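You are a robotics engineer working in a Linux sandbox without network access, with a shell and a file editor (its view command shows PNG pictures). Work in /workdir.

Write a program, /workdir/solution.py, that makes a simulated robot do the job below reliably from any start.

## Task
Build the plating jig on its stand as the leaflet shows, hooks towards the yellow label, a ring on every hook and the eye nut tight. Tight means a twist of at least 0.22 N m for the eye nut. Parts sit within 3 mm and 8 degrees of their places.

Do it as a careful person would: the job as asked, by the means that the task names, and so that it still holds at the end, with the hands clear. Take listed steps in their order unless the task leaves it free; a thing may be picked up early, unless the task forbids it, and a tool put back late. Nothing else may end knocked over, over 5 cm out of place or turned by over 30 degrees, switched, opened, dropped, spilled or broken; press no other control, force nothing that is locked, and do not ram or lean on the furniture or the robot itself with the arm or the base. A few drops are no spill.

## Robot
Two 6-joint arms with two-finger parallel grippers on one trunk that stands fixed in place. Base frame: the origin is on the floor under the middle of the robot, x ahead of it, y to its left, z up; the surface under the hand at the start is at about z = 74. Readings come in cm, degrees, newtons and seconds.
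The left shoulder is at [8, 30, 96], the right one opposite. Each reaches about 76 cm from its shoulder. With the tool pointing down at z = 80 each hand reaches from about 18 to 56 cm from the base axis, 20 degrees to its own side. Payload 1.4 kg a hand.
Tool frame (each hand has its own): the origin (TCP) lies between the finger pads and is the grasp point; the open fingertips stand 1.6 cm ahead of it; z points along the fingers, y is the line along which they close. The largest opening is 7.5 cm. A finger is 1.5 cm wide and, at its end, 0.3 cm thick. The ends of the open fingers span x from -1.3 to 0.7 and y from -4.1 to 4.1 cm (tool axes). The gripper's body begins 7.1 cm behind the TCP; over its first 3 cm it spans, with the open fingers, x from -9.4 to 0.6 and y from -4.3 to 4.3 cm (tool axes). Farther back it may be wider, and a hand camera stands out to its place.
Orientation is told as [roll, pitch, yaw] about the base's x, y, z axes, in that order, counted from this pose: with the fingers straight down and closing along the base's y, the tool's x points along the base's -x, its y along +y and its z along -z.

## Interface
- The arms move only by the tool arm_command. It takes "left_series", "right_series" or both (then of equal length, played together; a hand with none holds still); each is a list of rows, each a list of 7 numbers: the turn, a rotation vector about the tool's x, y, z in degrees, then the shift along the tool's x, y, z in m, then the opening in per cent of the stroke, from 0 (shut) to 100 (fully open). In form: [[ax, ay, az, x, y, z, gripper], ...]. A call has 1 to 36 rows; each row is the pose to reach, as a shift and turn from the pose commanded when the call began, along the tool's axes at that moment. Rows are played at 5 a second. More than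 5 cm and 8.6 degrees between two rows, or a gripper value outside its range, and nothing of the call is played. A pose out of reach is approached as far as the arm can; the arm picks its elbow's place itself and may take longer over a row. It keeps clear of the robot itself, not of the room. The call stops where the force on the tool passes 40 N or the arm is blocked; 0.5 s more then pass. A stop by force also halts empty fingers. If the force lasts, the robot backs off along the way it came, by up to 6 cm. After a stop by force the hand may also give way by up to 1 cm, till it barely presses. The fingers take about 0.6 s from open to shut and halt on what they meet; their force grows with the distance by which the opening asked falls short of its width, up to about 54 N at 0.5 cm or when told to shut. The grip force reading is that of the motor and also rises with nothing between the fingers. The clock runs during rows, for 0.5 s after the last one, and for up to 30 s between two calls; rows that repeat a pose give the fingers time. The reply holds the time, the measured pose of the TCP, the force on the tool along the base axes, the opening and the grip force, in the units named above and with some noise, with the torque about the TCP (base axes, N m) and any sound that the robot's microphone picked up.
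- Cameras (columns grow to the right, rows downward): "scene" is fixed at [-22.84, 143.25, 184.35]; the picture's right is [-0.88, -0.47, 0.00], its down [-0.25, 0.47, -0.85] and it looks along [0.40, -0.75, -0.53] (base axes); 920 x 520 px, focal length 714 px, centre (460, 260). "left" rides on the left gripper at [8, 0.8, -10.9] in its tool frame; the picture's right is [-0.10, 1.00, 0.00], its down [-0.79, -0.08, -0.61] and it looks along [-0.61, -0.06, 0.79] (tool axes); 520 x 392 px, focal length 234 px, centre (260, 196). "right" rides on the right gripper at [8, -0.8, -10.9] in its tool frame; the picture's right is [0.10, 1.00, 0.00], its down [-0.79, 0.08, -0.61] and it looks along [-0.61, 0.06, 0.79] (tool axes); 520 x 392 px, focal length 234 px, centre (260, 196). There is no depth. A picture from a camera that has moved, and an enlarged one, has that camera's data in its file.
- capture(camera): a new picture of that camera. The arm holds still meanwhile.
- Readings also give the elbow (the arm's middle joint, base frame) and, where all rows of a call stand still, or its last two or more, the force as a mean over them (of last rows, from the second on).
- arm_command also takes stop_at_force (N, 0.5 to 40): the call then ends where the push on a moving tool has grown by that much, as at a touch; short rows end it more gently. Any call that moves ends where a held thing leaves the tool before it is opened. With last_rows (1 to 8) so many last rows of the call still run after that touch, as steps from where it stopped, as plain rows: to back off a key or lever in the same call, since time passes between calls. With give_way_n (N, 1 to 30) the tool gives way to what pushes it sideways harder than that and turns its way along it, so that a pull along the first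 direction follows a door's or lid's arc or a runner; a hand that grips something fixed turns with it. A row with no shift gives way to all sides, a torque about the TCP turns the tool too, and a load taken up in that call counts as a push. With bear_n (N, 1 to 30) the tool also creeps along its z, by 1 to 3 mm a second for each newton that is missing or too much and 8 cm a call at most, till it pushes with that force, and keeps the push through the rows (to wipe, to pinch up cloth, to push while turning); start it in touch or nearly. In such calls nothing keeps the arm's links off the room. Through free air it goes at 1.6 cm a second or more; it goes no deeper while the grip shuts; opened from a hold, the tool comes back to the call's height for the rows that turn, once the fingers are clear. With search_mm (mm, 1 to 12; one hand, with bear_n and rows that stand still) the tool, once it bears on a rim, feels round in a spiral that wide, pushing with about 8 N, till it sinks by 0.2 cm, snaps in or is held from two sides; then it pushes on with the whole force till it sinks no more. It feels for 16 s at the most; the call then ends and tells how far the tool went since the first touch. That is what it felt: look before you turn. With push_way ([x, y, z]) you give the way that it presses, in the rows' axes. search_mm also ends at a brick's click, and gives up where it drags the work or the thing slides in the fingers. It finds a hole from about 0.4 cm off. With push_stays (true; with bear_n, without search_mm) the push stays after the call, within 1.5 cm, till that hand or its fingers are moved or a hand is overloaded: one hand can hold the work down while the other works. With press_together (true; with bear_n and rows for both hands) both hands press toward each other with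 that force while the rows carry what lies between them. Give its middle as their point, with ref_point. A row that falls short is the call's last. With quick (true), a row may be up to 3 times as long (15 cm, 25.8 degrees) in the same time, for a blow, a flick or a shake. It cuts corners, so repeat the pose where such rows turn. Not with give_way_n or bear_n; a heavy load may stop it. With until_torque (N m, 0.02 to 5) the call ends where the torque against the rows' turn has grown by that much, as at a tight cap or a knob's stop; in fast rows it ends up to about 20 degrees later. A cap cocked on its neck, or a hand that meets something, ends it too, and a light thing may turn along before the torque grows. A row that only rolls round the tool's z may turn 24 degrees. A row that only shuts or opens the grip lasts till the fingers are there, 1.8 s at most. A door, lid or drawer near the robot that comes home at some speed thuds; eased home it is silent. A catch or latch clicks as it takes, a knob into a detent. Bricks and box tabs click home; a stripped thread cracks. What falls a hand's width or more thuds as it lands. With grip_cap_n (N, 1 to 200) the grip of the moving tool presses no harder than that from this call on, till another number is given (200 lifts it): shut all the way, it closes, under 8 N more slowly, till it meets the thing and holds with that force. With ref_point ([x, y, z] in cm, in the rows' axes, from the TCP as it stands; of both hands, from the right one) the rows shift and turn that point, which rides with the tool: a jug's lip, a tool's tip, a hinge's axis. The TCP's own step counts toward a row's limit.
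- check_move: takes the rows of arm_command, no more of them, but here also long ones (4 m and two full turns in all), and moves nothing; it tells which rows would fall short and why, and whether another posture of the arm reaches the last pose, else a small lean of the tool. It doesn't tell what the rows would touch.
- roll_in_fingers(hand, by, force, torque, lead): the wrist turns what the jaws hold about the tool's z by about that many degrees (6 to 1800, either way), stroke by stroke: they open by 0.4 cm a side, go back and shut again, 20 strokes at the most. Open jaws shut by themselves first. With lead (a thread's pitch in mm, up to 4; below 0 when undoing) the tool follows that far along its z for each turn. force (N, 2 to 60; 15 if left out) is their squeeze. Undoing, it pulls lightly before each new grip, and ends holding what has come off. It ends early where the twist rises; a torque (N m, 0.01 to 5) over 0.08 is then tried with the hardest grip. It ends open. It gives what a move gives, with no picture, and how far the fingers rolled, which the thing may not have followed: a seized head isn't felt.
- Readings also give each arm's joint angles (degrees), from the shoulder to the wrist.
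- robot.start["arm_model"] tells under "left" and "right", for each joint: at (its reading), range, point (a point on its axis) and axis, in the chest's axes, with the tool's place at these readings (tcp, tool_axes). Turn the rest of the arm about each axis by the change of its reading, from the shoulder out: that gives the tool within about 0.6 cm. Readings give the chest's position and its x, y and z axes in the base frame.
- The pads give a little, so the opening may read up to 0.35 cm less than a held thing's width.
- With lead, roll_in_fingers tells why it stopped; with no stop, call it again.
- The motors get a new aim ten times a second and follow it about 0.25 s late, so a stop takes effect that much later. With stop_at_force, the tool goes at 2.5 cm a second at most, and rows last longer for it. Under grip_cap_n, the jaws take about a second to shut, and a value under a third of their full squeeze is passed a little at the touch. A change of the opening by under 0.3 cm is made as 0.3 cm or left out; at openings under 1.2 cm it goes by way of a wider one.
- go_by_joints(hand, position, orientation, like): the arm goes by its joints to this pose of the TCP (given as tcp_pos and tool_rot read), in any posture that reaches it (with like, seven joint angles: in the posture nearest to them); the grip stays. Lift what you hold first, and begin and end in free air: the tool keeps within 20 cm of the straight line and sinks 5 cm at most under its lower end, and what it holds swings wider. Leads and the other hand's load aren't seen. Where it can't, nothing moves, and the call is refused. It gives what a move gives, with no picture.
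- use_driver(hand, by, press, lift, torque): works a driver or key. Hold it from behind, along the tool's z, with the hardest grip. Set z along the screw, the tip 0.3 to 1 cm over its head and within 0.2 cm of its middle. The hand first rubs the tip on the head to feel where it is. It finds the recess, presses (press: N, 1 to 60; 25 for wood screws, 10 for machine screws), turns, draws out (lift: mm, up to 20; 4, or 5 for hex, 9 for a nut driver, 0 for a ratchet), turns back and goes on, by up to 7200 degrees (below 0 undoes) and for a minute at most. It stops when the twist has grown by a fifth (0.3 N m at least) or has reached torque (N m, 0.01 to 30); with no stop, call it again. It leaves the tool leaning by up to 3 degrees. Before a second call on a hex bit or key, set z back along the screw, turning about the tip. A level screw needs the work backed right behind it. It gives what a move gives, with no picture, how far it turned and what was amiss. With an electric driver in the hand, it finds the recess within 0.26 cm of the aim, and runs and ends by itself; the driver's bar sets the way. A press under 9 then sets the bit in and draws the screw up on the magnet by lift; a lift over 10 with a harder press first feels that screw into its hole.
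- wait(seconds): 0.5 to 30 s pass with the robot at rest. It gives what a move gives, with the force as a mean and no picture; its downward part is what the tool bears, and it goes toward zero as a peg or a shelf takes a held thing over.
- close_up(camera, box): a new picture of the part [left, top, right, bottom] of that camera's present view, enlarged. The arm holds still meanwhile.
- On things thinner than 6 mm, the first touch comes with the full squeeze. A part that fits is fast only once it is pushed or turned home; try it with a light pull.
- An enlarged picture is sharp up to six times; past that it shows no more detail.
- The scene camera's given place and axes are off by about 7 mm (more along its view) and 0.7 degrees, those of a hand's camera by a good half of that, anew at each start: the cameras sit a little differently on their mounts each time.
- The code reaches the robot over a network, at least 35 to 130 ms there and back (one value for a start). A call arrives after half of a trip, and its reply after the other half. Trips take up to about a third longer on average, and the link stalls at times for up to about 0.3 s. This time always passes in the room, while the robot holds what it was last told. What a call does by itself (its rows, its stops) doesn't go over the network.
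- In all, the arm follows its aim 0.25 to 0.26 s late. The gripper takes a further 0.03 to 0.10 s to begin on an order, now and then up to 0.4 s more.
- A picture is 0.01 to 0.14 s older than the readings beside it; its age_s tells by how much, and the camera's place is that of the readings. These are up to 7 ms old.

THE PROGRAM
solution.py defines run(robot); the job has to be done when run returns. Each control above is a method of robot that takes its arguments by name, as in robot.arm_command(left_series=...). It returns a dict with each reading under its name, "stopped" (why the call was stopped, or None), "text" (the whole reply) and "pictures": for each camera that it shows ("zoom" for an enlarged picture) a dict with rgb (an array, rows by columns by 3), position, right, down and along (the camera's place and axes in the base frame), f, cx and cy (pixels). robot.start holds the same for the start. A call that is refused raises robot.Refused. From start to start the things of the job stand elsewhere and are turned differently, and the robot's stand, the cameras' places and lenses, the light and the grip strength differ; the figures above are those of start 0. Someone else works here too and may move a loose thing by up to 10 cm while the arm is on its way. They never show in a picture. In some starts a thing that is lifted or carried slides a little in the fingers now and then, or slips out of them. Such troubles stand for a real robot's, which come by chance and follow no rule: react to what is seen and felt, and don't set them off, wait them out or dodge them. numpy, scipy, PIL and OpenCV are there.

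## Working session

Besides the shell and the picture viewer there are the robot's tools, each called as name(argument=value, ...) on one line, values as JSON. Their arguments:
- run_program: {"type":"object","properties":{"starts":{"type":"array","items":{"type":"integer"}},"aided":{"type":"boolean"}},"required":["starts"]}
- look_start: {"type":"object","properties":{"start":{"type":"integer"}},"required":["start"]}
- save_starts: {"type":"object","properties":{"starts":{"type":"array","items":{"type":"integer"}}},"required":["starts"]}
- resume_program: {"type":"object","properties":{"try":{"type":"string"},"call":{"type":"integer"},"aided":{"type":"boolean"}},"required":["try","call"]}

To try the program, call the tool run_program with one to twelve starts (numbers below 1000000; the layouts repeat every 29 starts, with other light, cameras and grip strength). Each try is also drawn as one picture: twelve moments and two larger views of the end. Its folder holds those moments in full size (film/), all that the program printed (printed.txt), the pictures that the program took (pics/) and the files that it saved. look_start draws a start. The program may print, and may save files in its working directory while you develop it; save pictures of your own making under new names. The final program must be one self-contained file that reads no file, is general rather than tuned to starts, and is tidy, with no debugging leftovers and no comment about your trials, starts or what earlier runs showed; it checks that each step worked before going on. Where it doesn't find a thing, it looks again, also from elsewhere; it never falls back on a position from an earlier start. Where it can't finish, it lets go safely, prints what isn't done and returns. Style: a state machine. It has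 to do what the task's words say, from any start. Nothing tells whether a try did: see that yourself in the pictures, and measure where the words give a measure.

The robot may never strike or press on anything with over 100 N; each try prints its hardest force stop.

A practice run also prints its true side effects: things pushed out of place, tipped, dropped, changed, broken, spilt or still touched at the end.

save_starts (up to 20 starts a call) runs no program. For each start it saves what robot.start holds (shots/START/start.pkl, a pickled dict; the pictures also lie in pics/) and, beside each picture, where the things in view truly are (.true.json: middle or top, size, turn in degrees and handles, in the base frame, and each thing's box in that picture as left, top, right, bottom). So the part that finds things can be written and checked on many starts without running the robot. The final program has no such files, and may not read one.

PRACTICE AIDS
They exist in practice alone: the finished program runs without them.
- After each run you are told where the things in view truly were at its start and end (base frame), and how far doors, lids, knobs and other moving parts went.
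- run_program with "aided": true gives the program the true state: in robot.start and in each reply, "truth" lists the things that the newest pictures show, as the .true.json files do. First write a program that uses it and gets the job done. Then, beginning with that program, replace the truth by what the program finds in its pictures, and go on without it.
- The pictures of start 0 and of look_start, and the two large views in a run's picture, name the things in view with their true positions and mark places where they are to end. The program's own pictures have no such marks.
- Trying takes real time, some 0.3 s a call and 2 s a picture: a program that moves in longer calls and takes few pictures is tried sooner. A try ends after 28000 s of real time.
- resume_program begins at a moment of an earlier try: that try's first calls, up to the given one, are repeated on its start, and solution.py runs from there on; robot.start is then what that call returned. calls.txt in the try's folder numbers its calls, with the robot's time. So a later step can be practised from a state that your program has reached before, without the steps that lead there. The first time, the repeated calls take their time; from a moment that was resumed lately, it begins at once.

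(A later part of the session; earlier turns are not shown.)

```bash
cd /workdir; cat src/d_hand.py
```

```text
# ---------------------------------------------------------------- moving an arm

STROKE = 7.5
PLAY = np.array([0.2, 0.03, 0.05, 0.06, 0.08, 0.18])
SOFTNESS = np.array([0.75, 0.8, 0.75, 5.4, 5.4, 5.4])
FRICTION = np.array([0.62, 0.27, 0.56, 0.81, 0.77, 0.94])
FRICTION_PER_TORQUE = np.array([0, 0.156, 0.11, 0.62, 1.3, 0])
OWN_WEIGHTS = ((2, (0, 0, 0), 7.0), (3, (0, 0, 0), 15.0), (6, (-HAND_OFFSET, 0, -10), 5.0))
LOAD_WEIGHTS = {"bar": 1.66, "nut": 0.6}
ON_TABLE = spread(0.7, 0.7, 0, 0, 0, 8.0)
RUN_UP = np.array([0.5, 0.7, 0.8, 0.8, 0.7, 0.8])


def pose_from_reading(position, angles):
    roll, pitch, yaw = angles
    return shift(*position) @ turn("z", yaw) @ turn("y", pitch) @ turn("x", roll) @ DOWN


def camera_from_picture(picture):
    u, _, v = np.linalg.svd(np.array([picture["right"], picture["down"], picture["along"]]).T)
    return pose(u @ v, picture["position"])


def between(A, B, spacing=1.0):
    """Poses on the straight way from A to B, A left out."""
    distance, angle = apart(A, B)
    step, count = step_of(inverse(A) @ B), int(max(distance, angle / 3) / spacing) + 1
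    return np.array([A @ nudge(step * k / count) for k in range(1, count + 1)])


class Hand:
    """One arm. Its soft joints trail their aims by sag and friction, so the aims lead by as much.

    For each joint a local bias and the friction's scale are learnt as the arm moves.
    """

    def __init__(self, robot, belief, side):
        start = robot.start
        self.robot, self.belief, self.side, self.sign = robot, belief, side, SIDES[side]
        self.origin = shift(*start["chest position"]) @ shift(6, 30 * self.sign)
        read = pose_from_reading(start[side + "_tcp_pos"], start[side + "_tool_rot"])
        self.reading = joints_for(self.sign, inverse(self.origin) @ read)[0]
        self.joints, self.aim, self.heading = self.reading.copy(), self.reading.copy(), np.zeros(6)
        self.lag, self.lag_doubt = np.tile([0.0, 1.0], (6, 1)), np.tile(np.diag([0.15, 0.12]) ** 2, (6, 1, 1))
        camera = camera_from_picture(start["pictures"][side])
        self.mount = pose((inverse(read) @ camera)[:3, :3], (8.01, 0.784 * self.sign, -10.93))
        self.picture_shift = shift(*(read @ self.mount - camera)[:3, 3])
        self.base = Frame(belief, None, self.origin, spread(0.8, 1.0))
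        self.linkage = Linkage(belief, self.base, self.sign, self.joints)
        self.tool = Frame(belief, self.linkage, np.eye(4), self.wobble())
        self.camera = Frame(belief, self.tool, self.mount, spread(0.4, 0.5))
        self.opening = self.width = STROKE
        self.cast, self.wood_seen = np.zeros(3), 0
        self.load, self.reply, self.adrift, self.first_picture = None, start, False, start["pictures"][side]

    def wobble(self):
        """Covariance of the part of the tool's pose error that changes with every move."""
        T = self.linkage.world()
        effect = np.kron(np.eye(2), T[:3, :3].T) @ self.linkage.own_effect(T[:3, 3])
        return effect @ effect.T * math.radians(0.16) ** 2 + spread(0.09, 0.15)

    def pose(self):
        return self.tool.world()

    def frames(self, joints):
        """World frames of the links and of the tool at these joint angles."""
        frames = [self.base.T @ link for link in links(self.sign, joints + self.linkage.offsets)]
        return frames[:-1] + [frames[-1] @ self.tool.T]

    def solve(self, T):
        """Joint angles that truly bring the tool to T, and the degrees that they have to spare."""
        joints, spare = joints_for(self.sign, inverse(self.base.T) @ T @ inverse(self.tool.T))
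        joints = joints - self.linkage.offsets
        return joints, np.minimum(spare, np.minimum(joints - LIMITS[:, 0], LIMITS[:, 1] - joints).min(-1) - 1.5)

    def parts(self):
        """Shapes and poses of the hand and the arm, as they hide things."""
        frames = self.frames(self.joints)
        return [(hand_shape(round(self.width, 1)), frames[-1])] + [(s, frames[k]) for k, s in LINK_SHAPES.items()]

    def bulk(self):
        """Generous balls round the arm, for the other one to keep out of: centres and radii."""
        frames = self.frames(self.joints)
        groups = [(frames[-1], np.array([(0, 0, -1, 5.0), (-4.4, 0, -7, 8.0), (-4.4, 0, -16, 4.5), (8, 0, -12, 3.0)])),
                  (frames[1], np.array([(0, 0, 0, 6.0), (0, 0, 7, 5.0)]))]
        groups += [(frames[k], balls) for k, balls in ARM_BALLS.items()]
        return np.vstack([np.c_[carry(T, balls[:, :3]), balls[:, 3] + 2.0] for T, balls in groups])

    def take_pose(self, read):
        reading = joints_for(self.sign, inverse(self.origin) @ read)[0]
        moved = np.linalg.norm(reading - self.reading)
        self.joints, self.reading = np.clip(self.joints, reading - PLAY, reading + PLAY), reading
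        self.linkage.read(self.joints)
        if moved > 0.25:
            self.belief.fade(self.tool, math.exp(-moved / 25) * (1 - 0.15 * min(moved / 2, 1)), self.wobble())

    def take(self, reply):
        self.reply, self.width = reply, reply[self.side + "_grip_width"]
        self.take_pose(pose_from_reading(reply[self.side + "_tcp_pos"], reply[self.side + "_tool_rot"]))

    def picture(self, box=None):
        reply = self.robot.capture(camera=self.side) if box is None else self.robot.close_up(camera=self.side, box=box)
        picture = reply["pictures"][self.side if box is None else "zoom"]
        self.take_pose(self.picture_shift @ camera_from_picture(picture) @ inverse(self.mount))
        return View(picture, self.camera, self.cast)

    def order(self, control, **arguments):
        try:
            self.take(getattr(self.robot, control)(**arguments))
        except self.robot.Refused as refusal:
            raise Trouble(f"a move was refused: {refusal}") from refusal

    def play(self, aims, **options):
        """Plays joint aims as rows; says whether they all ran."""
        poses = list(links(self.sign, np.vstack([self.aim, aims]))[-1])
        rows = poses[:1]
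        for T in poses[1:]:
            distance, angle = apart(rows[-1], T)
            rows += [T] if distance < 4.8 and angle < 8.2 else list(between(rows[-1], T, 2.5))
        for first in range(0, len(rows) - 1, 36):
            steps = [step_of(inverse(rows[first]) @ T) for T in rows[first + 1:first + 37]]
            series = [[*np.degrees(step[3:]).tolist(), *(step[:3] / 100).tolist(), self.opening / STROKE * 100]
                      for step in steps]
            self.order("arm_command", **{self.side + "_series": series}, **options)
            self.aim = joints_for(self.sign, rows[first + len(steps)])[0]
            if self.reply["stopped"] or "out of reach" in self.reply["text"]:
                self.adrift = True
                if self.reply["stopped"] or np.abs(self.aim - self.reading).max() > 3:
                    self.aim, self.heading = self.reading.copy(), np.zeros(6)
                    self.check_load()
                    return False
        self.check_load()
        return True

    def anchor(self):
        """After a stop the commanded pose is known only roughly; this sets it to the present pose."""
        if self.adrift:
            position, angles = (self.reply[self.side + name] for name in ("_tcp_pos", "_tool_rot"))
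            self.order("go_by_joints", hand=self.side, position=position, orientation=angles,
                       like=self.reply[self.side + "_joint angles"])
            self.aim = joints_for(self.sign, inverse(self.origin) @ pose_from_reading(position, angles))[0]
            self.adrift, self.heading = False, np.zeros(6)

    def check_load(self):
        if self.load is not None and (self.width < 0.08 or "left the tool" in (self.reply["stopped"] or "")):
            thing, self.load = self.load, None
            thing.put(None, thing.world(), ON_TABLE)
            thing.lost = True
            raise Trouble(f"the {thing.kind} slipped out")

    def schedule(self, path, pace):
        """Joint goals, one a row, that start and end gently; pace 1 is about 17 cm a second."""
        path = np.vstack([np.linspace(a, b, int(np.abs(b - a).max() / 3) + 2)[:-1] for a, b in zip(path, path[1:])]
                         + [path[-1:]])
        tools = links(self.sign, path)[-1]
        spans = [max(d / 3.5, a / 6.5) for d, a in map(apart, tools, tools[1:])]
        clock = np.r_[0, np.cumsum(np.maximum(spans, np.abs(np.diff(path, axis=0)).max(1) / 7))]
        count = int(clock[-1] / pace + 2.3 * min(1.0, math.sqrt(clock[-1] / pace))) + 1
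        speeds = np.minimum(np.minimum(np.arange(count) + 1, count - np.arange(count) - 0.4) / 3, 1)
        return np.array([np.interp(np.cumsum(speeds) / speeds.sum() * clock[-1], clock, q) for q in path.T]).T

    def steer(self, goals, free=True, press=0.0, **options):
        """Plays joint goals, pressing down with so many newtons. Only free moves teach the lags."""
        weight, centre = (0.0, np.zeros(3)) if self.load is None else (
            LOAD_WEIGHTS.get(self.load.kind, 0.2), self.load.T[:3, 3])
        own, extra = (moments(self.sign, goals, each) for each in (OWN_WEIGHTS, [(6, centre, weight - press)]))
        sags, bands = SOFTNESS * (extra + 0.04 * own), FRICTION + FRICTION_PER_TORQUE * np.abs(own + extra)
        before, keep = self.joints, math.exp(-np.linalg.norm(goals[-1] - self.joints) / 30)
        self.lag[:, 0] *= keep
        self.lag_doubt = self.lag_doubt * np.outer([keep, 1], [keep, 1]) + np.diag([0.15 ** 2 * (1 - keep ** 2), 1e-5])
        aims, turned_at = [], before
        for goal, sag, band in zip(goals, sags, bands):
            moving = np.abs(goal - turned_at) > 0.1
            self.heading = np.where(moving, np.sign(goal - turned_at), self.heading)
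            turned_at = np.where(moving, goal, turned_at)
            aims.append(goal + sag + self.lag[:, 0] + self.heading * band * self.lag[:, 1])
        ran = self.play(np.clip(aims + aims[-1:], LIMITS[:, 0] + 0.5, LIMITS[:, 1] - 0.5), **options)
        slid = np.minimum(np.abs(self.joints - before), np.abs(goals[-1] - goals[-5:][0]) / 0.7) > RUN_UP
        for k in np.flatnonzero(slid) if ran and free else []:
            self.learn_lag(k, np.array([1, self.heading[k] * bands[-1, k]]), self.aim[k] - self.joints[k] - sags[-1, k])
        return ran

    def learn_lag(self, joint, row, lag):
        doubt = self.lag_doubt[joint]
        gain = doubt @ row / (row @ doubt @ row + 0.18 ** 2)
        self.lag[joint] += gain * np.clip(lag - row @ self.lag[joint], -0.6, 0.6)
        doubt -= np.outer(gain, row @ doubt)

    def follow(self, path, pace=1.0, free=True, **options):
        return self.steer(self.schedule(np.vstack([self.joints, path]), pace), free, **options)

    def trace(self, poses, pace=0.5, free=True, **options):
        path, spare = self.solve(np.asarray(poses))
        if spare.min() < -1.0:
            raise Trouble("a pose is out of reach")
        return self.follow(path, pace, free, **options)

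    def line(self, T, pace=0.5, free=True, **options):
        return self.trace(between(self.pose(), T), pace, free, **options)

    def miss(self, T):
        return self.pose()[:3, 3] - T[:3, 3]

    def settle(self, T, away, tolerances, attempts=2):
        """While T is missed, backs off and comes again with every joint sliding, so that the lags repeat."""
        for attempt in range(attempts):
            if np.linalg.norm(self.miss(T) / tolerances) < 1 + 0.25 * attempt:
                return
            goal = self.solve(T)[0]
            back = self.solve(shift(*away) @ T)[0] - goal
            back = np.where(np.abs(back) > RUN_UP, back, np.copysign(RUN_UP, back + 0.1))
            self.steer(goal + np.array([0.7, 1, 1, 1, 0.7, 0.4, 0.15, 0, 0])[:, None] * back, free=False)
            self.lag[:, 0] += 0.7 * np.clip(goal - self.joints, -0.6, 0.6)

    def stir_round(self, T, radius, press):
        """Presses down at T while circling and wagging, so that the load finds its way in."""
        phase = np.arange(14) * math.pi / 3.5
        size = radius * np.minimum(np.arange(14) + 1, 14 - np.arange(14)).clip(0, 3) / 3
        centre = shift(*self.load.world()[:3, 3])
        wag = centre @ turn("z", 8 * size * np.sin(0.6 * phase)) @ inverse(centre)
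        poses = shift(size * np.cos(phase), size * np.sin(phase)) @ wag @ T
        self.steer(self.solve(np.concatenate([poses, [T]]))[0], free=False, press=press)

    def grip(self, opening, rows=2, **options):
        self.opening = opening
        self.play([self.aim] * rows, **options)
        return self.width
```

```bash
cd /workdir; cat src/e_bench.py
```

```text
# ---------------------------------------------------------------- finding things

LEVEL = spread(0, 0, 0.04, 0.15, 0.15, 0)
ANYWHERE = spread(4.0, 4.0, 0, 0, 0, 5.0)
FIXED = spread(0.4, 0.4, 0.05, 0.1, 0.1, 0.7)
IN_SLOT = spread(0.15, 0.08, 0.04, 2.0, 5.0, 2.0)
GUESSED = {"rack": spread(0.4, 0.4, 0, 0, 0, 2.5), "leaflet": spread(1.5, 3.0, 0.5, 0.5, 2.0, 5.0),
           "nut": spread(0.7, 0.7, 0, 0, 0, 24.0)}
WANTED = {"stand": 1, "leaflet": 1, "tube": 3, "bar": 3, "nut": 1, "washer": 1, "rack": 1}
FACING_ROBOT = ("stand", "leaflet", "rack")


def resting(kind, fallen=False):
    """Poses in which a kind of thing rests on a level at z = 0."""
    flat = [shift(z=0.21) @ turn("y", 90)]
    upright = {"tube": [shift(z=TUBE_LENGTH / 2)], "washer": [shift(z=WASHER_HEIGHT / 2)]}
    toppled = {"tube": [shift(z=1.4) @ turn("x", 90)], "nut": [shift(z=1.2) @ turn("y", 101)],
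               "bar": [shift(z=HUB_HEIGHT) @ turn("x", 180), shift(z=1.4) @ turn("y", 90)]}
    poses = flat if kind in RING_KINDS else upright.get(kind, [np.eye(4)])
    return poses + toppled.get(kind, []) if fallen else poses


def hook_evidence(view, T):
    """How clearly bare metal shows where the hooks of a bar at T would be, and not beside them."""
    points = np.array([[(x, place + aside, z) for place in HOOK_PLACES for x, z in HOOK_PROFILE[1:4]]
                       for aside in (0, -1.0, 1.0)])
    metal = lookup(view.paint_map("steel", 1), view.project(carry(T, points)))
    return np.mean(metal[0] - metal[1:].mean(0))


class Template:
    """Points on a resting thing that show its paints, and points beside it that should not."""

    def __init__(self, kind, rest):
        self.kind, self.rest = kind, rest
        parts = [(SHAPES[ring], T) for ring, T in RING_SLOTS[::-1]] if kind == "rack" else [(SHAPES[kind], rest)]
        inner, paints = [], []
        for shape, T in parts:
            for points, paint in shape.pieces:
                count = 1 if paint == "mirror" else int(6 + np.ptp(points, axis=0).max())
                mix = RANDOM.dirichlet(np.full(len(points), 0.12 if count > 1 else 50), count)
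                inner += list(carry(T, 0.9 * mix @ points + 0.1 * points.mean(0)))
                paints += ["steel" if paint == "mirror" else paint] * count
            if shape.wire:
                line = carry(T, shape.wire[0][::3])
                line = line[line[:, 2] > 2.6] if kind == "rack" else line
                inner, paints = inner + list(line), paints + [shape.wire[2]] * len(line)
        self.inner, self.paints = np.array(inner), np.array(paints)
        self.source = np.repeat(np.arange(len(inner)), 12)
        room = 0.4 + parts[0][0].slim
        outer = self.inner[self.source] + RANDOM.normal(size=(len(self.source), 3)) * room * [1.5, 1.5, 0.5]
        distance = np.min([shape.distance(carry(inverse(T), outer)) for shape, T in parts], 0)
        beside = RANDOM.permutation(np.flatnonzero((distance > 0.7 * room) & (outer[:, 2] > 0)))[:len(inner) + 20]
        self.outer, self.source = outer[beside], self.source[beside]

    def likeness(self, view, places):
        """How well the picture matches at each place: x, y and yaw on the table."""
        T = shift(places[:, 0], places[:, 1], TABLE) @ turn("z", places[:, 2])
        inner, outer = view.project(carry(T, self.inner)), view.project(carry(T, self.outer))
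        score = np.zeros(len(places))
        for paint in set(self.paints):
            image, own = view.paint_map(paint, 1), self.paints == paint
            weight = 0.25 if paint == "steel" and self.kind == "bar" else 1.0
            seen = (lookup(image, inner[:, own]) * view.inside(inner[:, own], 0)).mean(1)
            score += weight * (seen - lookup(image, outer[:, own[self.source]]).mean(1))
        if self.kind in FACING_ROBOT:
            return score / len(set(self.paints))
        return score * (0.4 + 0.6 * ramp(lookup(view.paint_map("table", 8), outer).mean(1), 0.1, 0.4))

    def guesses(self, view, known):
        """Likely poses, best first, grown from pixels of the first paint that no known thing explains."""
        paint = self.paints[0]
        shown = view.paint_map(paint, 1) > 0.5
        if self.kind not in FACING_ROBOT:
            shown &= view.paint_map(paint, 16) < 0.7
        pixels = RANDOM.permutation(np.argwhere(shown))[:6000, ::-1] + 0.5
        ground = view.on_level(pixels, TABLE)
        pixels = pixels[(ground[:, 0] > 15) & (np.linalg.norm(ground - view.eye, axis=1) < 150)]
        for shape, T in known:
            pixels = pixels[np.isinf(first_hits(view, pixels, shape, T)).all(1)]
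        if len(pixels) < 5:
            return []
        _, cell, crowd = np.unique(pixels // 12, axis=0, return_inverse=True, return_counts=True)
        chance = (0.1 + lookup(view.paint_map("table", 16), pixels[None])[0]) / crowd[cell.ravel()] ** 0.7
        pixels = RANDOM.choice(pixels, 2500, p=chance / chance.sum())
        anchors = RANDOM.choice(self.inner[self.paints == paint], len(pixels))
        widest = {"stand": 12, "rack": 12, "leaflet": 35}.get(self.kind, 180)
        yaws = RANDOM.uniform(-widest, widest, len(pixels))
        places = np.c_[(view.on_level(pixels, TABLE + anchors[:, 2:])
                        - carry(turn("z", yaws), anchors[:, None])[:, 0])[:, :2], yaws]
        sway = 40 / SHAPES[self.kind].radius
        for size in (1.0, 0.6, 0.4, 0.25, 0.15, 0):
            score = self.likeness(view, places) - (places[:, 0] < 15) - (places[:, 0] > 95)
            places, score, best = places[np.argsort(-score)], np.sort(score)[::-1], []
            while len(places) and len(best) < 8 and score[0] > 0.15:
                best.append(places[0])
                far = np.linalg.norm(places[:, :2] - places[0, :2], axis=1) > 2.0
                places, score = places[far], score[far]
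            if not best:
                return []
            places = np.repeat(best, 80, 0) + RANDOM.normal(size=(80 * len(best), 3)) * size * [1, 1, sway]
            if self.kind == "bar":
                places[::3, 2] += 180
            places = np.vstack([best, places])
        best = np.array(best)
        best = best[self.likeness(view, best) > {"rack": 0.15, "leaflet": 0.4}.get(self.kind, 0.28)]
        return [shift(x, y, TABLE) @ turn("z", yaw) @ self.rest for x, y, yaw in best]


class LeafletTemplate(Template):
    """The leaflet is told by its foot: paper above, table before it, and no paper beside it."""

    def __init__(self, kind, rest):
        self.kind, self.rest, lean = kind, rest, turn("y", 30)
        self.inner = carry(lean, block((0,), np.linspace(-19.5, 19.5, 27), (0.6, 2.0)))
        self.paints = np.full(len(self.inner), "paper")
        self.face = carry(lean, block((0,), (-20, -10, 0, 10, 20), np.linspace(3, 29, 8)))
        self.beside = carry(lean, block((0,), (-23, 23), np.linspace(1, 12, 6)))
        self.before = block((-1.5,), np.linspace(-19.5, 19.5, 27), (0,))

    def likeness(self, view, places):
        T = shift(places[:, 0], places[:, 1], TABLE) @ turn("z", places[:, 2])

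        def shown(points, paint):
            pixels = view.project(carry(T, points))
            return lookup(view.paint_map(paint, 4), pixels) * view.inside(pixels, 0)

        foot = shown(self.inner, "paper").reshape(len(T), -1, 2).mean(2) * shown(self.before, "table")
        return foot.mean(1) + 0.4 * (shown(self.face, "paper").mean(1) - shown(self.beside, "paper").mean(1))


class Bench:
    """The two hands, the things on the table, and looking and moving among them."""

    def __init__(self, robot):
        self.belief, self.things, self.templates, self.surveyed = Belief(), [], {}, False
        self.hands = [Hand(robot, self.belief, side) for side in SIDES]
        self.chest = shift(*robot.start["chest position"]) @ shift(6)
        for hand in self.hands:
            view = View(hand.first_picture, hand.camera, hand.cast)
            self.learn_cast(hand, view)
            self.fit_fingers(hand, view)

    def other(self, hand):
        return self.hands[hand is self.hands[0]]

    def all_of(self, kind):
        return [thing for thing in self.things if thing.kind == kind and not thing.lost]

    def solids(self, *left_out):
        return [(thing.shape, thing.world()) for thing in self.things if not thing.lost and thing not in left_out]

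    def hiders(self, *left_out):
        return self.solids(*left_out) + [part for hand in self.hands for part in hand.parts()]

    # ------------------------------------------------------------ looking

    def learn_cast(self, hand, view):
        seen, cast = colour_cast(view)
        if seen > hand.wood_seen:
            hand.wood_seen, hand.cast, view.cast, view.maps = seen, cast, cast, {}

    def fit_fingers(self, hand, view):
        shape, T = hand.parts()[0]
        fit = Fit(view, shape, T, self.solids(), self.belief.relative(hand.tool, hand.camera, T[:3, 3])[1])
        if fit.quality > 0.7 and fit.surprise < 25:
            self.belief.absorb(hand.tool, hand.camera, fit)

    def trial(self, view, thing):
        view.refresh()
        T = thing.world()
        return Fit(view, thing.shape, T, self.hiders(thing), self.belief.relative(thing, view.frame, T[:3, 3])[1])

    def fit(self, view, thing, least=0.5, fewest=14):
        """Fits a thing in a picture, with its slack if need be, and takes a good fit in.

        Returns whether the fit was good, or None if too little of the thing shows.
        """
        saved = self.belief.covariance.copy()
        for share in (0, 1):
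            thing.stir(share)
            for hand in self.hands:
                self.belief.loosen(hand.tool, hand.wobble() * 3 * share * (view.frame is hand.camera))
            thing.last_fit = fit = self.trial(view, thing)
            if fit.count >= fewest and fit.quality > least - 0.1 * (thing.kind in RING_KINDS) and fit.surprise < 20:
                for frame in (thing, thing.parent):
                    if getattr(frame, "guessed", False):
                        self.belief.loosen(frame, in_own_axes(ANYWHERE, pose(frame.T[:3, :3], (0, 0, 0))))
                        frame.guessed = False
                self.belief.absorb(thing, view.frame, fit)
                return True
        self.belief.covariance = saved
        return False if fit.count >= fewest else None

    def zoom_box(self, hand, points, margin):
        """The part of a hand's picture that holds the points with a margin in cm; None if that is all of it."""
        view = View(hand.first_picture, hand.camera, hand.cast)
        pixels = view.project(points)
        pad = margin * view.focal / np.maximum(view.local(points)[:, 2:], 5)
        low, high = np.clip((pixels - pad).min(0), 0, view.size), np.clip((pixels + pad).max(0), 0, view.size)
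        size = view.size * max(((high - low) / view.size).max(), 1 / 5)
        corner = np.clip((low + high - size) / 2, 0, view.size - size)
        return None if size[0] > 0.85 * view.size[0] else np.r_[corner, corner + size].round().astype(int).tolist()

    def look(self, hand, things, points=None, margin=1.2):
        """One enlarged picture of the things (or of these points), and for each whether it was there."""
        if points is None:
            points = np.vstack([carry(thing.world(), thing.shape.corners) for thing in things])
        view = hand.picture(self.zoom_box(hand, points, margin))
        return [self.fit(view, thing) for thing in things]

    def missing(self):
        counts = dict(WANTED, **{kind: 4 for kind in RING_KINDS if self.all_of("rack")})
        return [kind for kind, count in counts.items() if len(self.all_of(kind)) < count]

    def scan(self, hand, fallen=False):
        """A wide picture: refits what is known and looks for what is missing."""
        view = hand.picture()
        self.learn_cast(hand, view)
        for thing in self.all_of("stand") + self.all_of("bar") + self.all_of("tube"):
            thing.stir(0.15)
            self.fit(view, thing, 0.7, 40)
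        for kind in self.missing():
            for index, rest in enumerate(resting(kind, fallen)):
                if (kind, index) not in self.templates:
                    self.templates[kind, index] = (LeafletTemplate if kind == "leaflet" else Template)(kind, rest)
                view.refresh()
                guesses = self.templates[kind, index].guesses(view, self.hiders()) if kind in self.missing() else []
                for seen in [inverse(view.camera) @ T for T in guesses[:5]]:
                    if kind in self.missing():
                        self.try_guess(hand, view, kind, rest, hand.camera.world() @ seen)

    def try_guess(self, hand, view, kind, rest, T):
        """Accepts a guessed thing if its outline fits, also in an enlarged picture, and if it has room."""
        view.refresh()
        ground = T @ inverse(rest)
        T = shift(*view.on_level(view.project(ground[:3, 3]), TABLE)) @ turn("z", azimuth_of(ground[:, 0])) @ rest
        if self.crowded(kind, T):
            return
        doubt, slack = (in_own_axes(each, rest) for each in (LEVEL + GUESSED.get(kind, ON_TABLE), ON_TABLE))
        saved, known = self.belief.snapshot(), list(self.things)
        twins = [thing for thing in self.all_of(kind) if thing.parent is None and apart(thing.world(), T)[0] < 4]
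        thing = twins[0] if twins else Thing(self.belief, kind, None, T, doubt)
        thing.put(None, T, doubt, FIXED if kind in FACING_ROBOT else slack)
        thing.guessed = True
        self.things += [] if twins else [thing]
        found = self.confirm_rack(hand, thing) if kind == "rack" else self.confirm(hand, view, thing)
        if not found or self.crowded(kind, thing.world(), thing):
            self.things = known
            self.belief.restore(saved)

    def crowded(self, kind, T, *left_out):
        middle = T[None, :3, 3] + [0, 0, 0.3]
        return any(shape.distance(carry(inverse(place), middle))[0] < (-0.2 if kind in RING_KINDS else 0.5)
                   for shape, place in self.solids(*left_out))

    def confirm(self, hand, view, thing):
        view.refresh()
        T = thing.world()
        if thing.kind in FACING_ROBOT:
            return self.fit(view, thing, 0.65, 60)
        shown, whole = (len(outline(view, thing.shape, T, others, 2.0)[0]) for others in (self.hiders(thing), []))
        if shown < 0.7 * whole or view.inside(view.project(carry(T, thing.shape.corners)), 0).mean() < 0.8:
            return False
        if whole > 100 and self.trial(view, thing).quality < 0.45:
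            return False
        view = hand.picture(self.zoom_box(hand, carry(T, thing.shape.corners), 1.2))
        if thing.kind == "bar":
            seen = self.trial(view, thing).pose
            lead = hook_evidence(view, seen) - hook_evidence(view, seen @ turn("z", 180))
            if abs(lead) < 0.15:
                return False
            thing.T = T @ turn("z", 180 * (lead < 0))
        return self.fit(view, thing, 0.62)

    def confirm_rack(self, hand, rack):
        rings = [Thing(self.belief, kind, rack, slot, IN_SLOT) for kind, slot in RING_SLOTS[::-1]]
        self.things += rings
        seen = self.look(hand, rings)
        return all(seen[:4]) and sum(map(bool, seen)) >= 9

    # ------------------------------------------------------------ keeping clear

    def clearance(self, hand, joints, opening=None, left_out=(), loaded=False, alone=False):
        """Least room, up to 3 cm, round arm and hand (and load, if asked) at each set of joint angles."""
        frames = hand.frames(np.atleast_2d(joints))
        balls = hand_balls(hand.sign)
        if loaded and hand.load is not None:
            carried = load_balls(hand.load.kind)
            balls = np.vstack([balls, np.c_[carry(hand.load.T, carried[:, :3]), carried[:, 3:]]])
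        opening = np.reshape(max(hand.width, hand.opening) if opening is None else opening, (-1, 1, 1))
        centres = carry(frames[-1], balls[:, :3]) + opening / 2 * balls[:, 5:] * frames[-1][:, None, :3, 1]
        centres = np.concatenate([centres] + [carry(frames[k], part[:, :3]) for k, part in ARM_BALLS.items()], 1)
        sizes = np.vstack([balls[:, 3:5]] + [part[:, 3:5] for part in ARM_BALLS.values()]).sum(1)
        radii = np.broadcast_to(sizes, centres.shape[:2])
        room = np.minimum(centres[..., 2] - TABLE - radii + TIP_ALLOWANCE * (sizes < 0.25), 3.0)
        low, high = centres.min((0, 1)) - 9, centres.max((0, 1)) + 9
        for shape, T in self.solids(hand.load, *left_out) + [(CHEST, self.chest)] + self.unknown_space():
            corners = carry(T, shape.corners)
            if np.all(corners.max(0) > low) and np.all(corners.min(0) < high):
                local = carry(inverse(T), centres)
                near = (np.abs(local - shape.middle) - shape.corners[-1] + shape.middle).max(-1) < radii + room
                if near.any():
                    room[near] = np.minimum(room[near], shape.distance(local[near]) - radii[near])
        if not alone:
            theirs = self.other(hand).bulk()
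            gaps = (cdist(centres.reshape(-1, 3), theirs[:, :3]) - theirs[:, 3]).min(1)
            room = np.minimum(room, gaps.reshape(room.shape) - radii)
        return room.min(1)

    def unknown_space(self):
        """Room that may hold tall things which have not been found yet."""
        depth = 41 if not self.all_of("stand") else 58 if not self.all_of("leaflet") else None
        fog = [] if depth is None else [(FOG, shift(depth, 0, TABLE))]
        return [] if self.surveyed else fog + [(MIST, shift(z=TABLE))]

    def route(self, hand, goal, margin=1.5):
        """Waypoints in joint angles to the goal: the shortest free way on a random map."""
        def room(joints):
            return self.clearance(hand, joints, loaded=True)

        ends = np.array([hand.joints, goal])
        at_ends = room(ends)

        def free(a, b):
            way = np.linspace(a, b, int(np.abs(b - a) @ [1, 1, 0.8, 0.5, 0.4, 0.25] / 1.2) + 2)
            needed = np.minimum((at_ends - 0.15 + 0.08 * cdist(way, ends)).min(1), margin)
            return np.all(room(way) >= needed)

        if free(*ends):
            return ends[1:]
        for width in (12, 20, 35, 50):
            nodes = ends[0] + RANDOM.uniform(-0.1, 1.1, (120, 1)).clip(0, 1) * (ends[1] - ends[0])
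            nodes = nodes + RANDOM.normal(size=(120, 6)) * width * RANDOM.uniform(0.4, 1.2, (120, 1)) - [0, width / 2, 0, 0, 0, 0]
            nodes = nodes[hand.solve(hand.frames(nodes)[-1])[1] > 3]
            nodes = np.vstack([ends, nodes[(room(nodes) > margin + 0.5) & (np.abs(nodes[:, 0]) < 100) & (nodes[:, 2] > 25)]])
            lengths = cdist(*[nodes * [1, 1, 0.8, 0.6, 0.6, 0.4]] * 2) + 10
            lengths[0, 1] = lengths[1, 0] = 0
            checked = set()
            for _ in range(80):
                total, before = shortest_path(lengths, indices=1, return_predecessors=True)
                if np.isinf(total[0]):
                    break
                way = [0]
                while way[-1] != 1:
                    way.append(before[way[-1]])
                for a, b in zip(way, way[1:]):
                    if (a, b) not in checked and not free(nodes[a], nodes[b]):
                        lengths[a, b] = lengths[b, a] = 0
                        break
                    checked.add((a, b))
                else:
                    return nodes[way[1:]]
        return None

    def make_room(self, hand, poses):
        """Parks the other hand if it is in the way at any of these tool poses."""
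        joints = hand.solve(np.asarray(poses))[0]
        if np.any(self.clearance(hand, joints, loaded=True) < self.clearance(hand, joints, loaded=True, alone=True)):
            self.park(self.other(hand))

    def travel(self, hand, T, insist=True):
        """Takes a hand to T through free air; if it insists, the other hand gives way."""
        hand.anchor()
        goal, spare = hand.solve(T)
        if spare < 0:
            raise Trouble("a pose is out of reach")
        path = self.route(hand, goal)
        if path is None and insist:
            self.park(self.other(hand))
            path = self.route(hand, goal)
        if path is None:
            raise Trouble("there is no free way")
        if not hand.follow(path, 1.0 if hand.load is None else 0.8):
            raise Trouble(f"the arm was stopped: {hand.reply['stopped']}")

    def park(self, hand):
        if np.abs(PARKED - hand.joints).max() > 5:
            self.travel(hand, hand.frames(PARKED)[-1], insist=False)

    def go_and_see(self, hand, points, distances, elevations, azimuths=None, left_out=(), alone=False):
        """Takes a camera to the nearest free place from which the points show; says whether there is one."""
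        count, target = 400, points.mean(0)
        if azimuths is None:
            azimuths = azimuth_of(target - hand.origin[:3, 3]) + np.array([-50, 50])
        limits = np.array([azimuths, elevations, distances], float)
        azimuth, elevation, distance = RANDOM.uniform(*limits.T, (count, 3)).T
        eyes = target - (turn("z", azimuth) @ turn("y", elevation))[:, :3, 0] * distance[:, None]
        poses = shift(*eyes.T) @ pointing(azimuth, 68 - elevation) @ shift(*-hand.camera.T[:3, 3])
        blockers = self.solids(*left_out) + ([] if alone else self.other(hand).parts())

        def shows(eye, shapes):
            depths = [shape.depths(carry(inverse(T), eye), (points - eye) @ T[:3, :3]).min(1) for shape, T in shapes]
            return np.mean(np.min(depths + [np.ones(len(points))], 0) > 0.97) > 0.7

        view = View(hand.first_picture, hand.camera, hand.cast)
        sight = target - view.eye
        now = azimuth_of(sight), -math.degrees(math.asin(unit(sight)[2])), np.linalg.norm(sight)
        if (np.all(np.abs(now - limits.mean(1)) < np.ptp(limits, axis=1) / 2 + 3) and view.local(target)[2] > 0
                and view.inside(view.project(points), 30).all() and shows(view.eye, blockers + hand.parts())):
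            return True
        joints, spare = hand.solve(poses)
        usable = np.flatnonzero(spare > 5)
        usable = usable[np.argsort(np.abs(joints[usable] - hand.joints).max(1))][:100]
        for k in usable[self.clearance(hand, joints[usable], alone=alone) > 2.5] if len(usable) else []:
            if shows(eyes[k], blockers):
                if alone:
                    self.make_room(hand, [poses[k]])
                self.travel(hand, poses[k], insist=alone)
                return True
        return False


TIP_ALLOWANCE = 0.5
FOG = Shape([(block((0, 60), (-70, 70), (0, 27)), "unknown")])
MIST = Shape([(block((18, 100), (-70, 110), (0, 7)), "unknown")])
PARKED = np.array([-30.0, -45, 120, 72, 90, 0])
```

```bash
cd /workdir; cat src/f_plan.py
```

```text
# ---------------------------------------------------------------- grasps, places and plans

STAND_OFF, GAPE, LET_GO, LIFT = 4.0, 2.0, 1.0, 3.0
WIDE_GAPE, NUT_PILOT = 5.4, 0.65
Hold = namedtuple("Hold", "pose width cost lifts")
Plan = namedtuple("Plan", "hand thing grasp hold berth")


def hold(point, azimuth, pitch, spot, width, cost=0.0, lifts=True):
    """A grasp, in the thing's frame, that brings a spot (x, z) of the tool to the point."""
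    return Hold(shift(*point) @ pointing(azimuth, pitch) @ shift(-spot[0], 0, -spot[1]), width, cost, lifts)


def low_tip(pitch):
    """The spot of the fingertip that comes nearest to the table."""
    return 0.6 * min(pitch / 30, 1), 1.6


def bar_holds():
    """By the hub from the hooks' side, to build with; by the hub otherwise, to turn; by an arm or hook, to drag."""
    holds = [hold((-0.55 * side, 0, 0.25 + 1.17 * math.sin(math.radians(pitch))), 90 - 90 * side, pitch,
                  (-0.55, 1.6), 2.8, 0.2) for side in (1, -1) for pitch in (30, 44, 47, 50, 53)]
    for azimuth in (90, -90):
        holds += [hold((0, 0, 0.3), azimuth, pitch, low_tip(pitch), 2.8) for pitch in (0, 15, 30, 45)]
        holds += [hold((0, y, 0.3), azimuth, pitch, low_tip(pitch), 1.04, 0.5, False)
                  for y in (-9.5, -6.5, 6.5, 9.5) for pitch in (15, 30, 45)]
    return holds + [hold((-2.6, y, 0.05), 0, pitch, low_tip(pitch), 0.56, 1.0, False)
                    for y in HOOK_PLACES for pitch in (35, 50)]


def ring_holds(kind):
    """Pinches of the wire: skewed about it, leaning along it, and more or less deep between the fingers."""
    line, thickness, _ = SHAPES[kind].wire
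    places = (-0.7, 0, 0.7) if kind == "triangle ring" else (0,)
    upright = itertools.product(places, range(-45, 46, 15), range(-60, 61, 20), (0.75, 1.0))
    lying = itertools.product((0,), (-90, -75, -60, 60, 75, 90), (-45, -25, 0, 25, 45), (1.35,))
    holds = []
    for along, twist, lean, depth in itertools.chain(upright, lying):
        T = (turn("x", 180) @ shift(0, along, -line[:, 2].min()) @ turn("y", twist) @ pointing(90, lean)
             @ shift(0.1, 0, -depth))
        if hand_shape(2 * thickness + 0.35).distance(carry(inverse(T), line)).min() > thickness - 0.02:
            cost = (twist / 60) ** 2 + (lean / 110) ** 2 + 1.2 * (depth - 0.75)
            holds.append(Hold(T, 2 * thickness, cost, True))
    return holds


HOLDS = {
    "tube": [hold((0, 0, z), 0, pitch, (0, 0.9), 2.8) for pitch in (0, 25, 45, 52, 58, 64) for z in (1.0, 1.5)],
    "bar": bar_holds(),
    "washer": [hold((0, 0, -WASHER_HEIGHT / 2), 0, pitch, low_tip(pitch), 2.8, pitch / 100)
               for pitch in (0, 20, 35, 42, 50, 55)],
    "nut": [hold((0, 0, EYE_CENTRE), azimuth, pitch, (0, 0.2), width, cost)
            for azimuth, width, cost in ((90, 0.7, 0), (0, 3.4, 1.5)) for pitch in (25, 40, 48, 54, 57)],
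    **{kind: ring_holds(kind) for kind in RING_KINDS},
}


def symmetries(kind):
    """Turns after which a thing looks the same."""
    if kind in RING_KINDS:
        spins, flip = turn("x", np.arange(0, 360, 120 if kind == "triangle ring" else 15)), turn("z", 180)
    elif kind in ("tube", "washer"):
        spins, flip = turn("z", np.arange(0, 360, 12)), turn("x", 180)
    else:
        return turn("z", [0, 180] if kind == "nut" else [0])
    return np.concatenate([spins, spins @ flip])


class Berth:
    """A place for a thing on an anchor (None: the table), the poses that will do there, and the way in.

    The way is a list of moves of the goal in the anchor's frame, from the stand-off to where the hand lets go.
    """

    def __init__(self, kind, anchor, rest, way, slack, goals=None, costs=0.0):
        self.kind, self.anchor, self.rest, self.way, self.slack = kind, anchor, rest, np.array(way), slack
        self.goals, self.costs = rest @ symmetries(kind) if goals is None else goals, costs
        self.thing = None

    def base(self):
        return np.eye(4) if self.anchor is None else self.anchor.world()


def post_berths(stand):
    """The places on the post, from the bottom up; entry is the rise at which a part clears the stud."""
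    berths, level = [], PLATE_TOP
    for kind in ("tube", "bar") * 3 + ("washer", "nut"):
        bottom, top = SHAPES[kind].corners[[0, -1], 2]
        rest, entry = shift(z=level - bottom), STUD_TOP - level
        way = shift(z=np.r_[entry + 1.8, np.linspace(entry, 0, int(entry / 5) + 2)])
        slack = spread(0.05, 0.05, 0.1, 1.5, 1.5, 2.5)
        berth = Berth(kind, stand, rest, way, slack)
        if kind == "nut":
            berth.way = shift(z=[entry + 1.8, entry, entry - NUT_PILOT])
            berth.goals, berth.slack = rest @ turn("z", np.arange(0, 360, 5)), spread(0.03, 0.03, 0.2, 0.7, 0.7, 15)
        berth.entry = entry
        berths.append(berth)
        level += top - bottom
    return berths


def hook_berths(bar, kind):
    """The places of a bar's four rings; a ring may come in swung a little about its hook."""
    line, thickness, _ = SHAPES[kind].wire
    drop = 2.04 if kind == "triangle ring" else math.sqrt((line[0, 1] - thickness) ** 2 - 0.28 ** 2)
    rise = {"large ring": 1.8, "triangle ring": 2.0, "small ring": 1.65}[kind]
    way = shift([-3.3, -1.3, 0, 0, 0], 0, [rise, rise, rise, rise / 2, 0.15])
    swings, alike = np.array([0, -8, 8, -16, 16]), symmetries(kind)
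    berths = []
    for place in HOOK_PLACES:
        hook = shift(DIP_X, place, DIP_Z)
        goals = (hook @ turn("y", swings) @ shift(z=-drop))[:, None] @ alike
        berths.append(Berth(kind, bar, hook @ shift(z=-drop), way, spread(0.25, 0.1, 0.08, 4, 5, 8),
                            goals.reshape(-1, 4, 4), np.repeat((swings / 20) ** 2, len(alike))))
    return berths


def table_berth(kind, rest, way=shift(z=[LIFT, 0.05])):
    return Berth(kind, None, rest, way, in_own_axes(ON_TABLE + LEVEL, pose(rest[:3, :3], (0, 0, 0))))


class Planner:
    """Rates grasps by the joints' spare travel and the room round the hand; below zero means impossible."""

    def __init__(self, bench):
        self.bench = bench

    def rate(self, hand, stages, costs, left_out=()):
        """Score of each candidate; a stage holds their tool poses and openings at one moment."""
        alive, spare, joints = np.flatnonzero(np.isfinite(costs)), np.full(len(costs), 25.0), []
        for tools, _ in stages:
            joints.append(np.zeros((len(costs), 6)))
            joints[-1][alive], left = hand.solve(tools[alive])
            spare[alive] = np.minimum(spare[alive], left)
            alive = alive[spare[alive] > 3]
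        ease = 10 + 1.5 * np.sqrt(np.maximum(spare, 0) / 25) - costs
        alive = alive[np.argsort(-ease[alive] + RANDOM.uniform(0, 1, len(alive)))][:700]
        room = np.full(len(costs), 1.5)
        for (_, openings), angles in zip(stages, joints):
            if len(alive):
                found = self.bench.clearance(hand, angles[alive], openings[alive], left_out, alone=True)
                room[alive] = np.minimum(room[alive], found)
                alive = alive[room[alive] > 0.2]
        score = np.full(len(costs), -np.inf)
        score[alive] = ease[alive] + 1.2 * np.log(room[alive])
        return score

    def picks(self, hand, thing, T, holds, wanted=True):
        """For each hold, the score of the best way to take the thing at T, and that grasp."""
        grasps = symmetries(thing.kind) @ np.array([hold.pose for hold in holds])[:, None]
        tools = (T @ grasps).reshape(-1, 4, 4)
        widths = np.repeat([hold.width for hold in holds], grasps.shape[1])
        costs = np.repeat(np.where(wanted, [hold.cost for hold in holds], np.inf), grasps.shape[1])
        lifts = np.repeat([LIFT * hold.lifts for hold in holds], grasps.shape[1])
        stages = [(tools, widths + GAPE), (tools @ shift(z=-STAND_OFF / 2), widths + GAPE),
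                  (tools @ shift(z=-STAND_OFF), widths + GAPE), (shift(z=lifts) @ tools, widths)]
        score = self.rate(hand, stages, costs, [thing]).reshape(len(holds), -1)
        return score.max(1), grasps[np.arange(len(holds)), score.argmax(1)]

    def places(self, hand, berth, holds, wanted=True, left_out=()):
        """For each hold, the score of the best way into the berth, and that goal."""
        goals = (berth.goals @ np.array([hold.pose for hold in holds])[:, None]).reshape(-1, 4, 4)
        widths = np.repeat([hold.width for hold in holds], len(berth.goals))
        costs = np.where(wanted, np.zeros(len(holds)), np.inf)[:, None] + berth.costs + np.zeros(len(berth.goals))
        way = berth.base() @ berth.way
        last = way[-1] @ goals
        stages = [(last, widths + LET_GO)] + [(move @ goals, widths) for move in way[:-1]]
        stages.append((last @ shift(z=-STAND_OFF), widths + LET_GO))
        score = self.rate(hand, stages, costs.ravel(), left_out).reshape(len(holds), -1)
        return score.max(1), berth.goals[score.argmax(1)]

    def direct(self, things, berths):
        """A plan that takes one of the things to one of the berths and leaves good plans for the other berths."""
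        holds = HOLDS[berths[0].kind]
        scores, plans = np.full((len(berths), max(len(things), len(berths))), -100.0), {}
        for hand in self.bench.hands:
            picks = [self.picks(hand, thing, thing.world(), holds, [hold.lifts for hold in holds]) for thing in things]
            wanted = np.any([np.isfinite(score) for score, _ in picks], 0)
            for row, berth in enumerate(berths if wanted.any() else []):
                placing = self.places(hand, berth, holds, wanted, things if len(things) == 1 else ())[0]
                for column, (picking, grasps) in enumerate(picks):
                    best = np.argmax(picking + placing)
                    if picking[best] + placing[best] > scores[row, column]:
                        scores[row, column] = picking[best] + placing[best]
                        plans[row, column] = Plan(hand, things[column], grasps[best], holds[best], berth)
        pairs = [pair for pair in zip(*linear_sum_assignment(-scores)) if pair in plans]
        return plans[max(pairs, key=scores.__getitem__)] if pairs else None

    def swing(self, hand, eye):
        """The pitch and the middle azimuth at which a hand best swings through a quarter turn round a point."""
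        pitches, middles = (grid.ravel() for grid in np.meshgrid(np.arange(35, 76, 5), np.arange(-20, 21, 10)))
        middles = middles + azimuth_of(eye - hand.origin[:3, 3])
        stages = [(shift(*eye) @ pointing(middles + aside, pitches), np.full(len(pitches), WIDE_GAPE))
                  for aside in (-50, 0, 50)]
        best = np.argmax(self.rate(hand, stages, np.abs(pitches - 55) / 100, self.bench.all_of("nut")))
        return pitches[best], middles[best]

    def free_spots(self, thing, count):
        """Resting poses with room round them, on the part of the table where the parts were seen."""
        rest, balls = resting(thing.kind)[0], load_balls(thing.kind)
        places = RANDOM.uniform([25, -35, -180], [65, 65, 180], (60 * count, 3))
        places = places[np.argsort(np.linalg.norm(places[:, :2] - thing.world()[:2, 3], axis=1)
                                   * RANDOM.uniform(0.3, 1, len(places)))]
        spots = shift(*places[:, :2].T, TABLE) @ turn("z", places[:, 2]) @ rest
        points = carry(spots, balls[:, :3])
        room = -(points[..., :2] @ self.bench.table_edges[:, :2].T + self.bench.table_edges[:, 2]).max(2) + 4
        for shape, T in self.bench.solids(thing):
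            room = np.minimum(room, shape.distance(carry(inverse(T), points).reshape(-1, 3)).reshape(room.shape))
        return spots[(room - balls[:, 3]).min(1) > 3.0][:count]

    def relay(self, thing, berth):
        """A plan that sets the thing down where a hand can then take it to the berth."""
        holds, hands = HOLDS[thing.kind], self.bench.hands
        lifts = np.array([hold.lifts for hold in holds])
        picks = [self.picks(hand, thing, thing.world(), holds, lifts) for hand in hands]
        ends = [self.places(hand, berth, holds, lifts, [thing])[0] for hand in hands]
        if not (np.isfinite(ends).any() and np.isfinite([score for score, _ in picks]).any()):
            return None
        found = []
        for spot in self.free_spots(thing, 150):
            onward = max((self.picks(hand, thing, spot, holds, np.isfinite(end))[0] + end).max()
                         for hand, end in zip(hands, ends))
            for hand, (picking, grasps) in zip(hands, picks) if onward > 0 else []:
                stop = table_berth(thing.kind, spot)
                total = picking + self.places(hand, stop, holds, np.isfinite(picking), [thing])[0]
                if total.max() > 0:
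                    found.append((onward + total.max(), Plan(hand, thing, grasps[total.argmax()],
                                                             holds[total.argmax()], stop)))
            if len(found) >= 6:
                break
        return max(found, key=lambda entry: entry[0])[1] if found else None

    def drag(self, thing):
        """A plan that pulls a far thing along the table towards the robot."""
        holds, T, balls = HOLDS[thing.kind], thing.world(), load_balls(thing.kind)
        for length, aside, hand in itertools.product((12, 7, 4), (0, 25, -25), self.bench.hands):
            picking, grasps = self.picks(hand, thing, T, holds)
            pull = length * turn("z", azimuth_of(hand.origin[:3, 3] - T[:3, 3]) + aside)[:3, 0]
            stop = table_berth(thing.kind, shift(*pull) @ T, shift(*np.outer(-pull, [0.6, 0.3, 0])))
            swept = carry(stop.way @ stop.rest, balls[:, :3]).reshape(-1, 3)
            if min(shape.distance(carry(inverse(place), swept)).min() for shape, place in self.bench.solids(thing)) > 2:
                total = picking + self.places(hand, stop, holds, np.isfinite(picking), [thing])[0]
                if total.max() > 0:
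                    return Plan(hand, thing, grasps[total.argmax()], holds[total.argmax()]._replace(lifts=False), stop)
        return None
```

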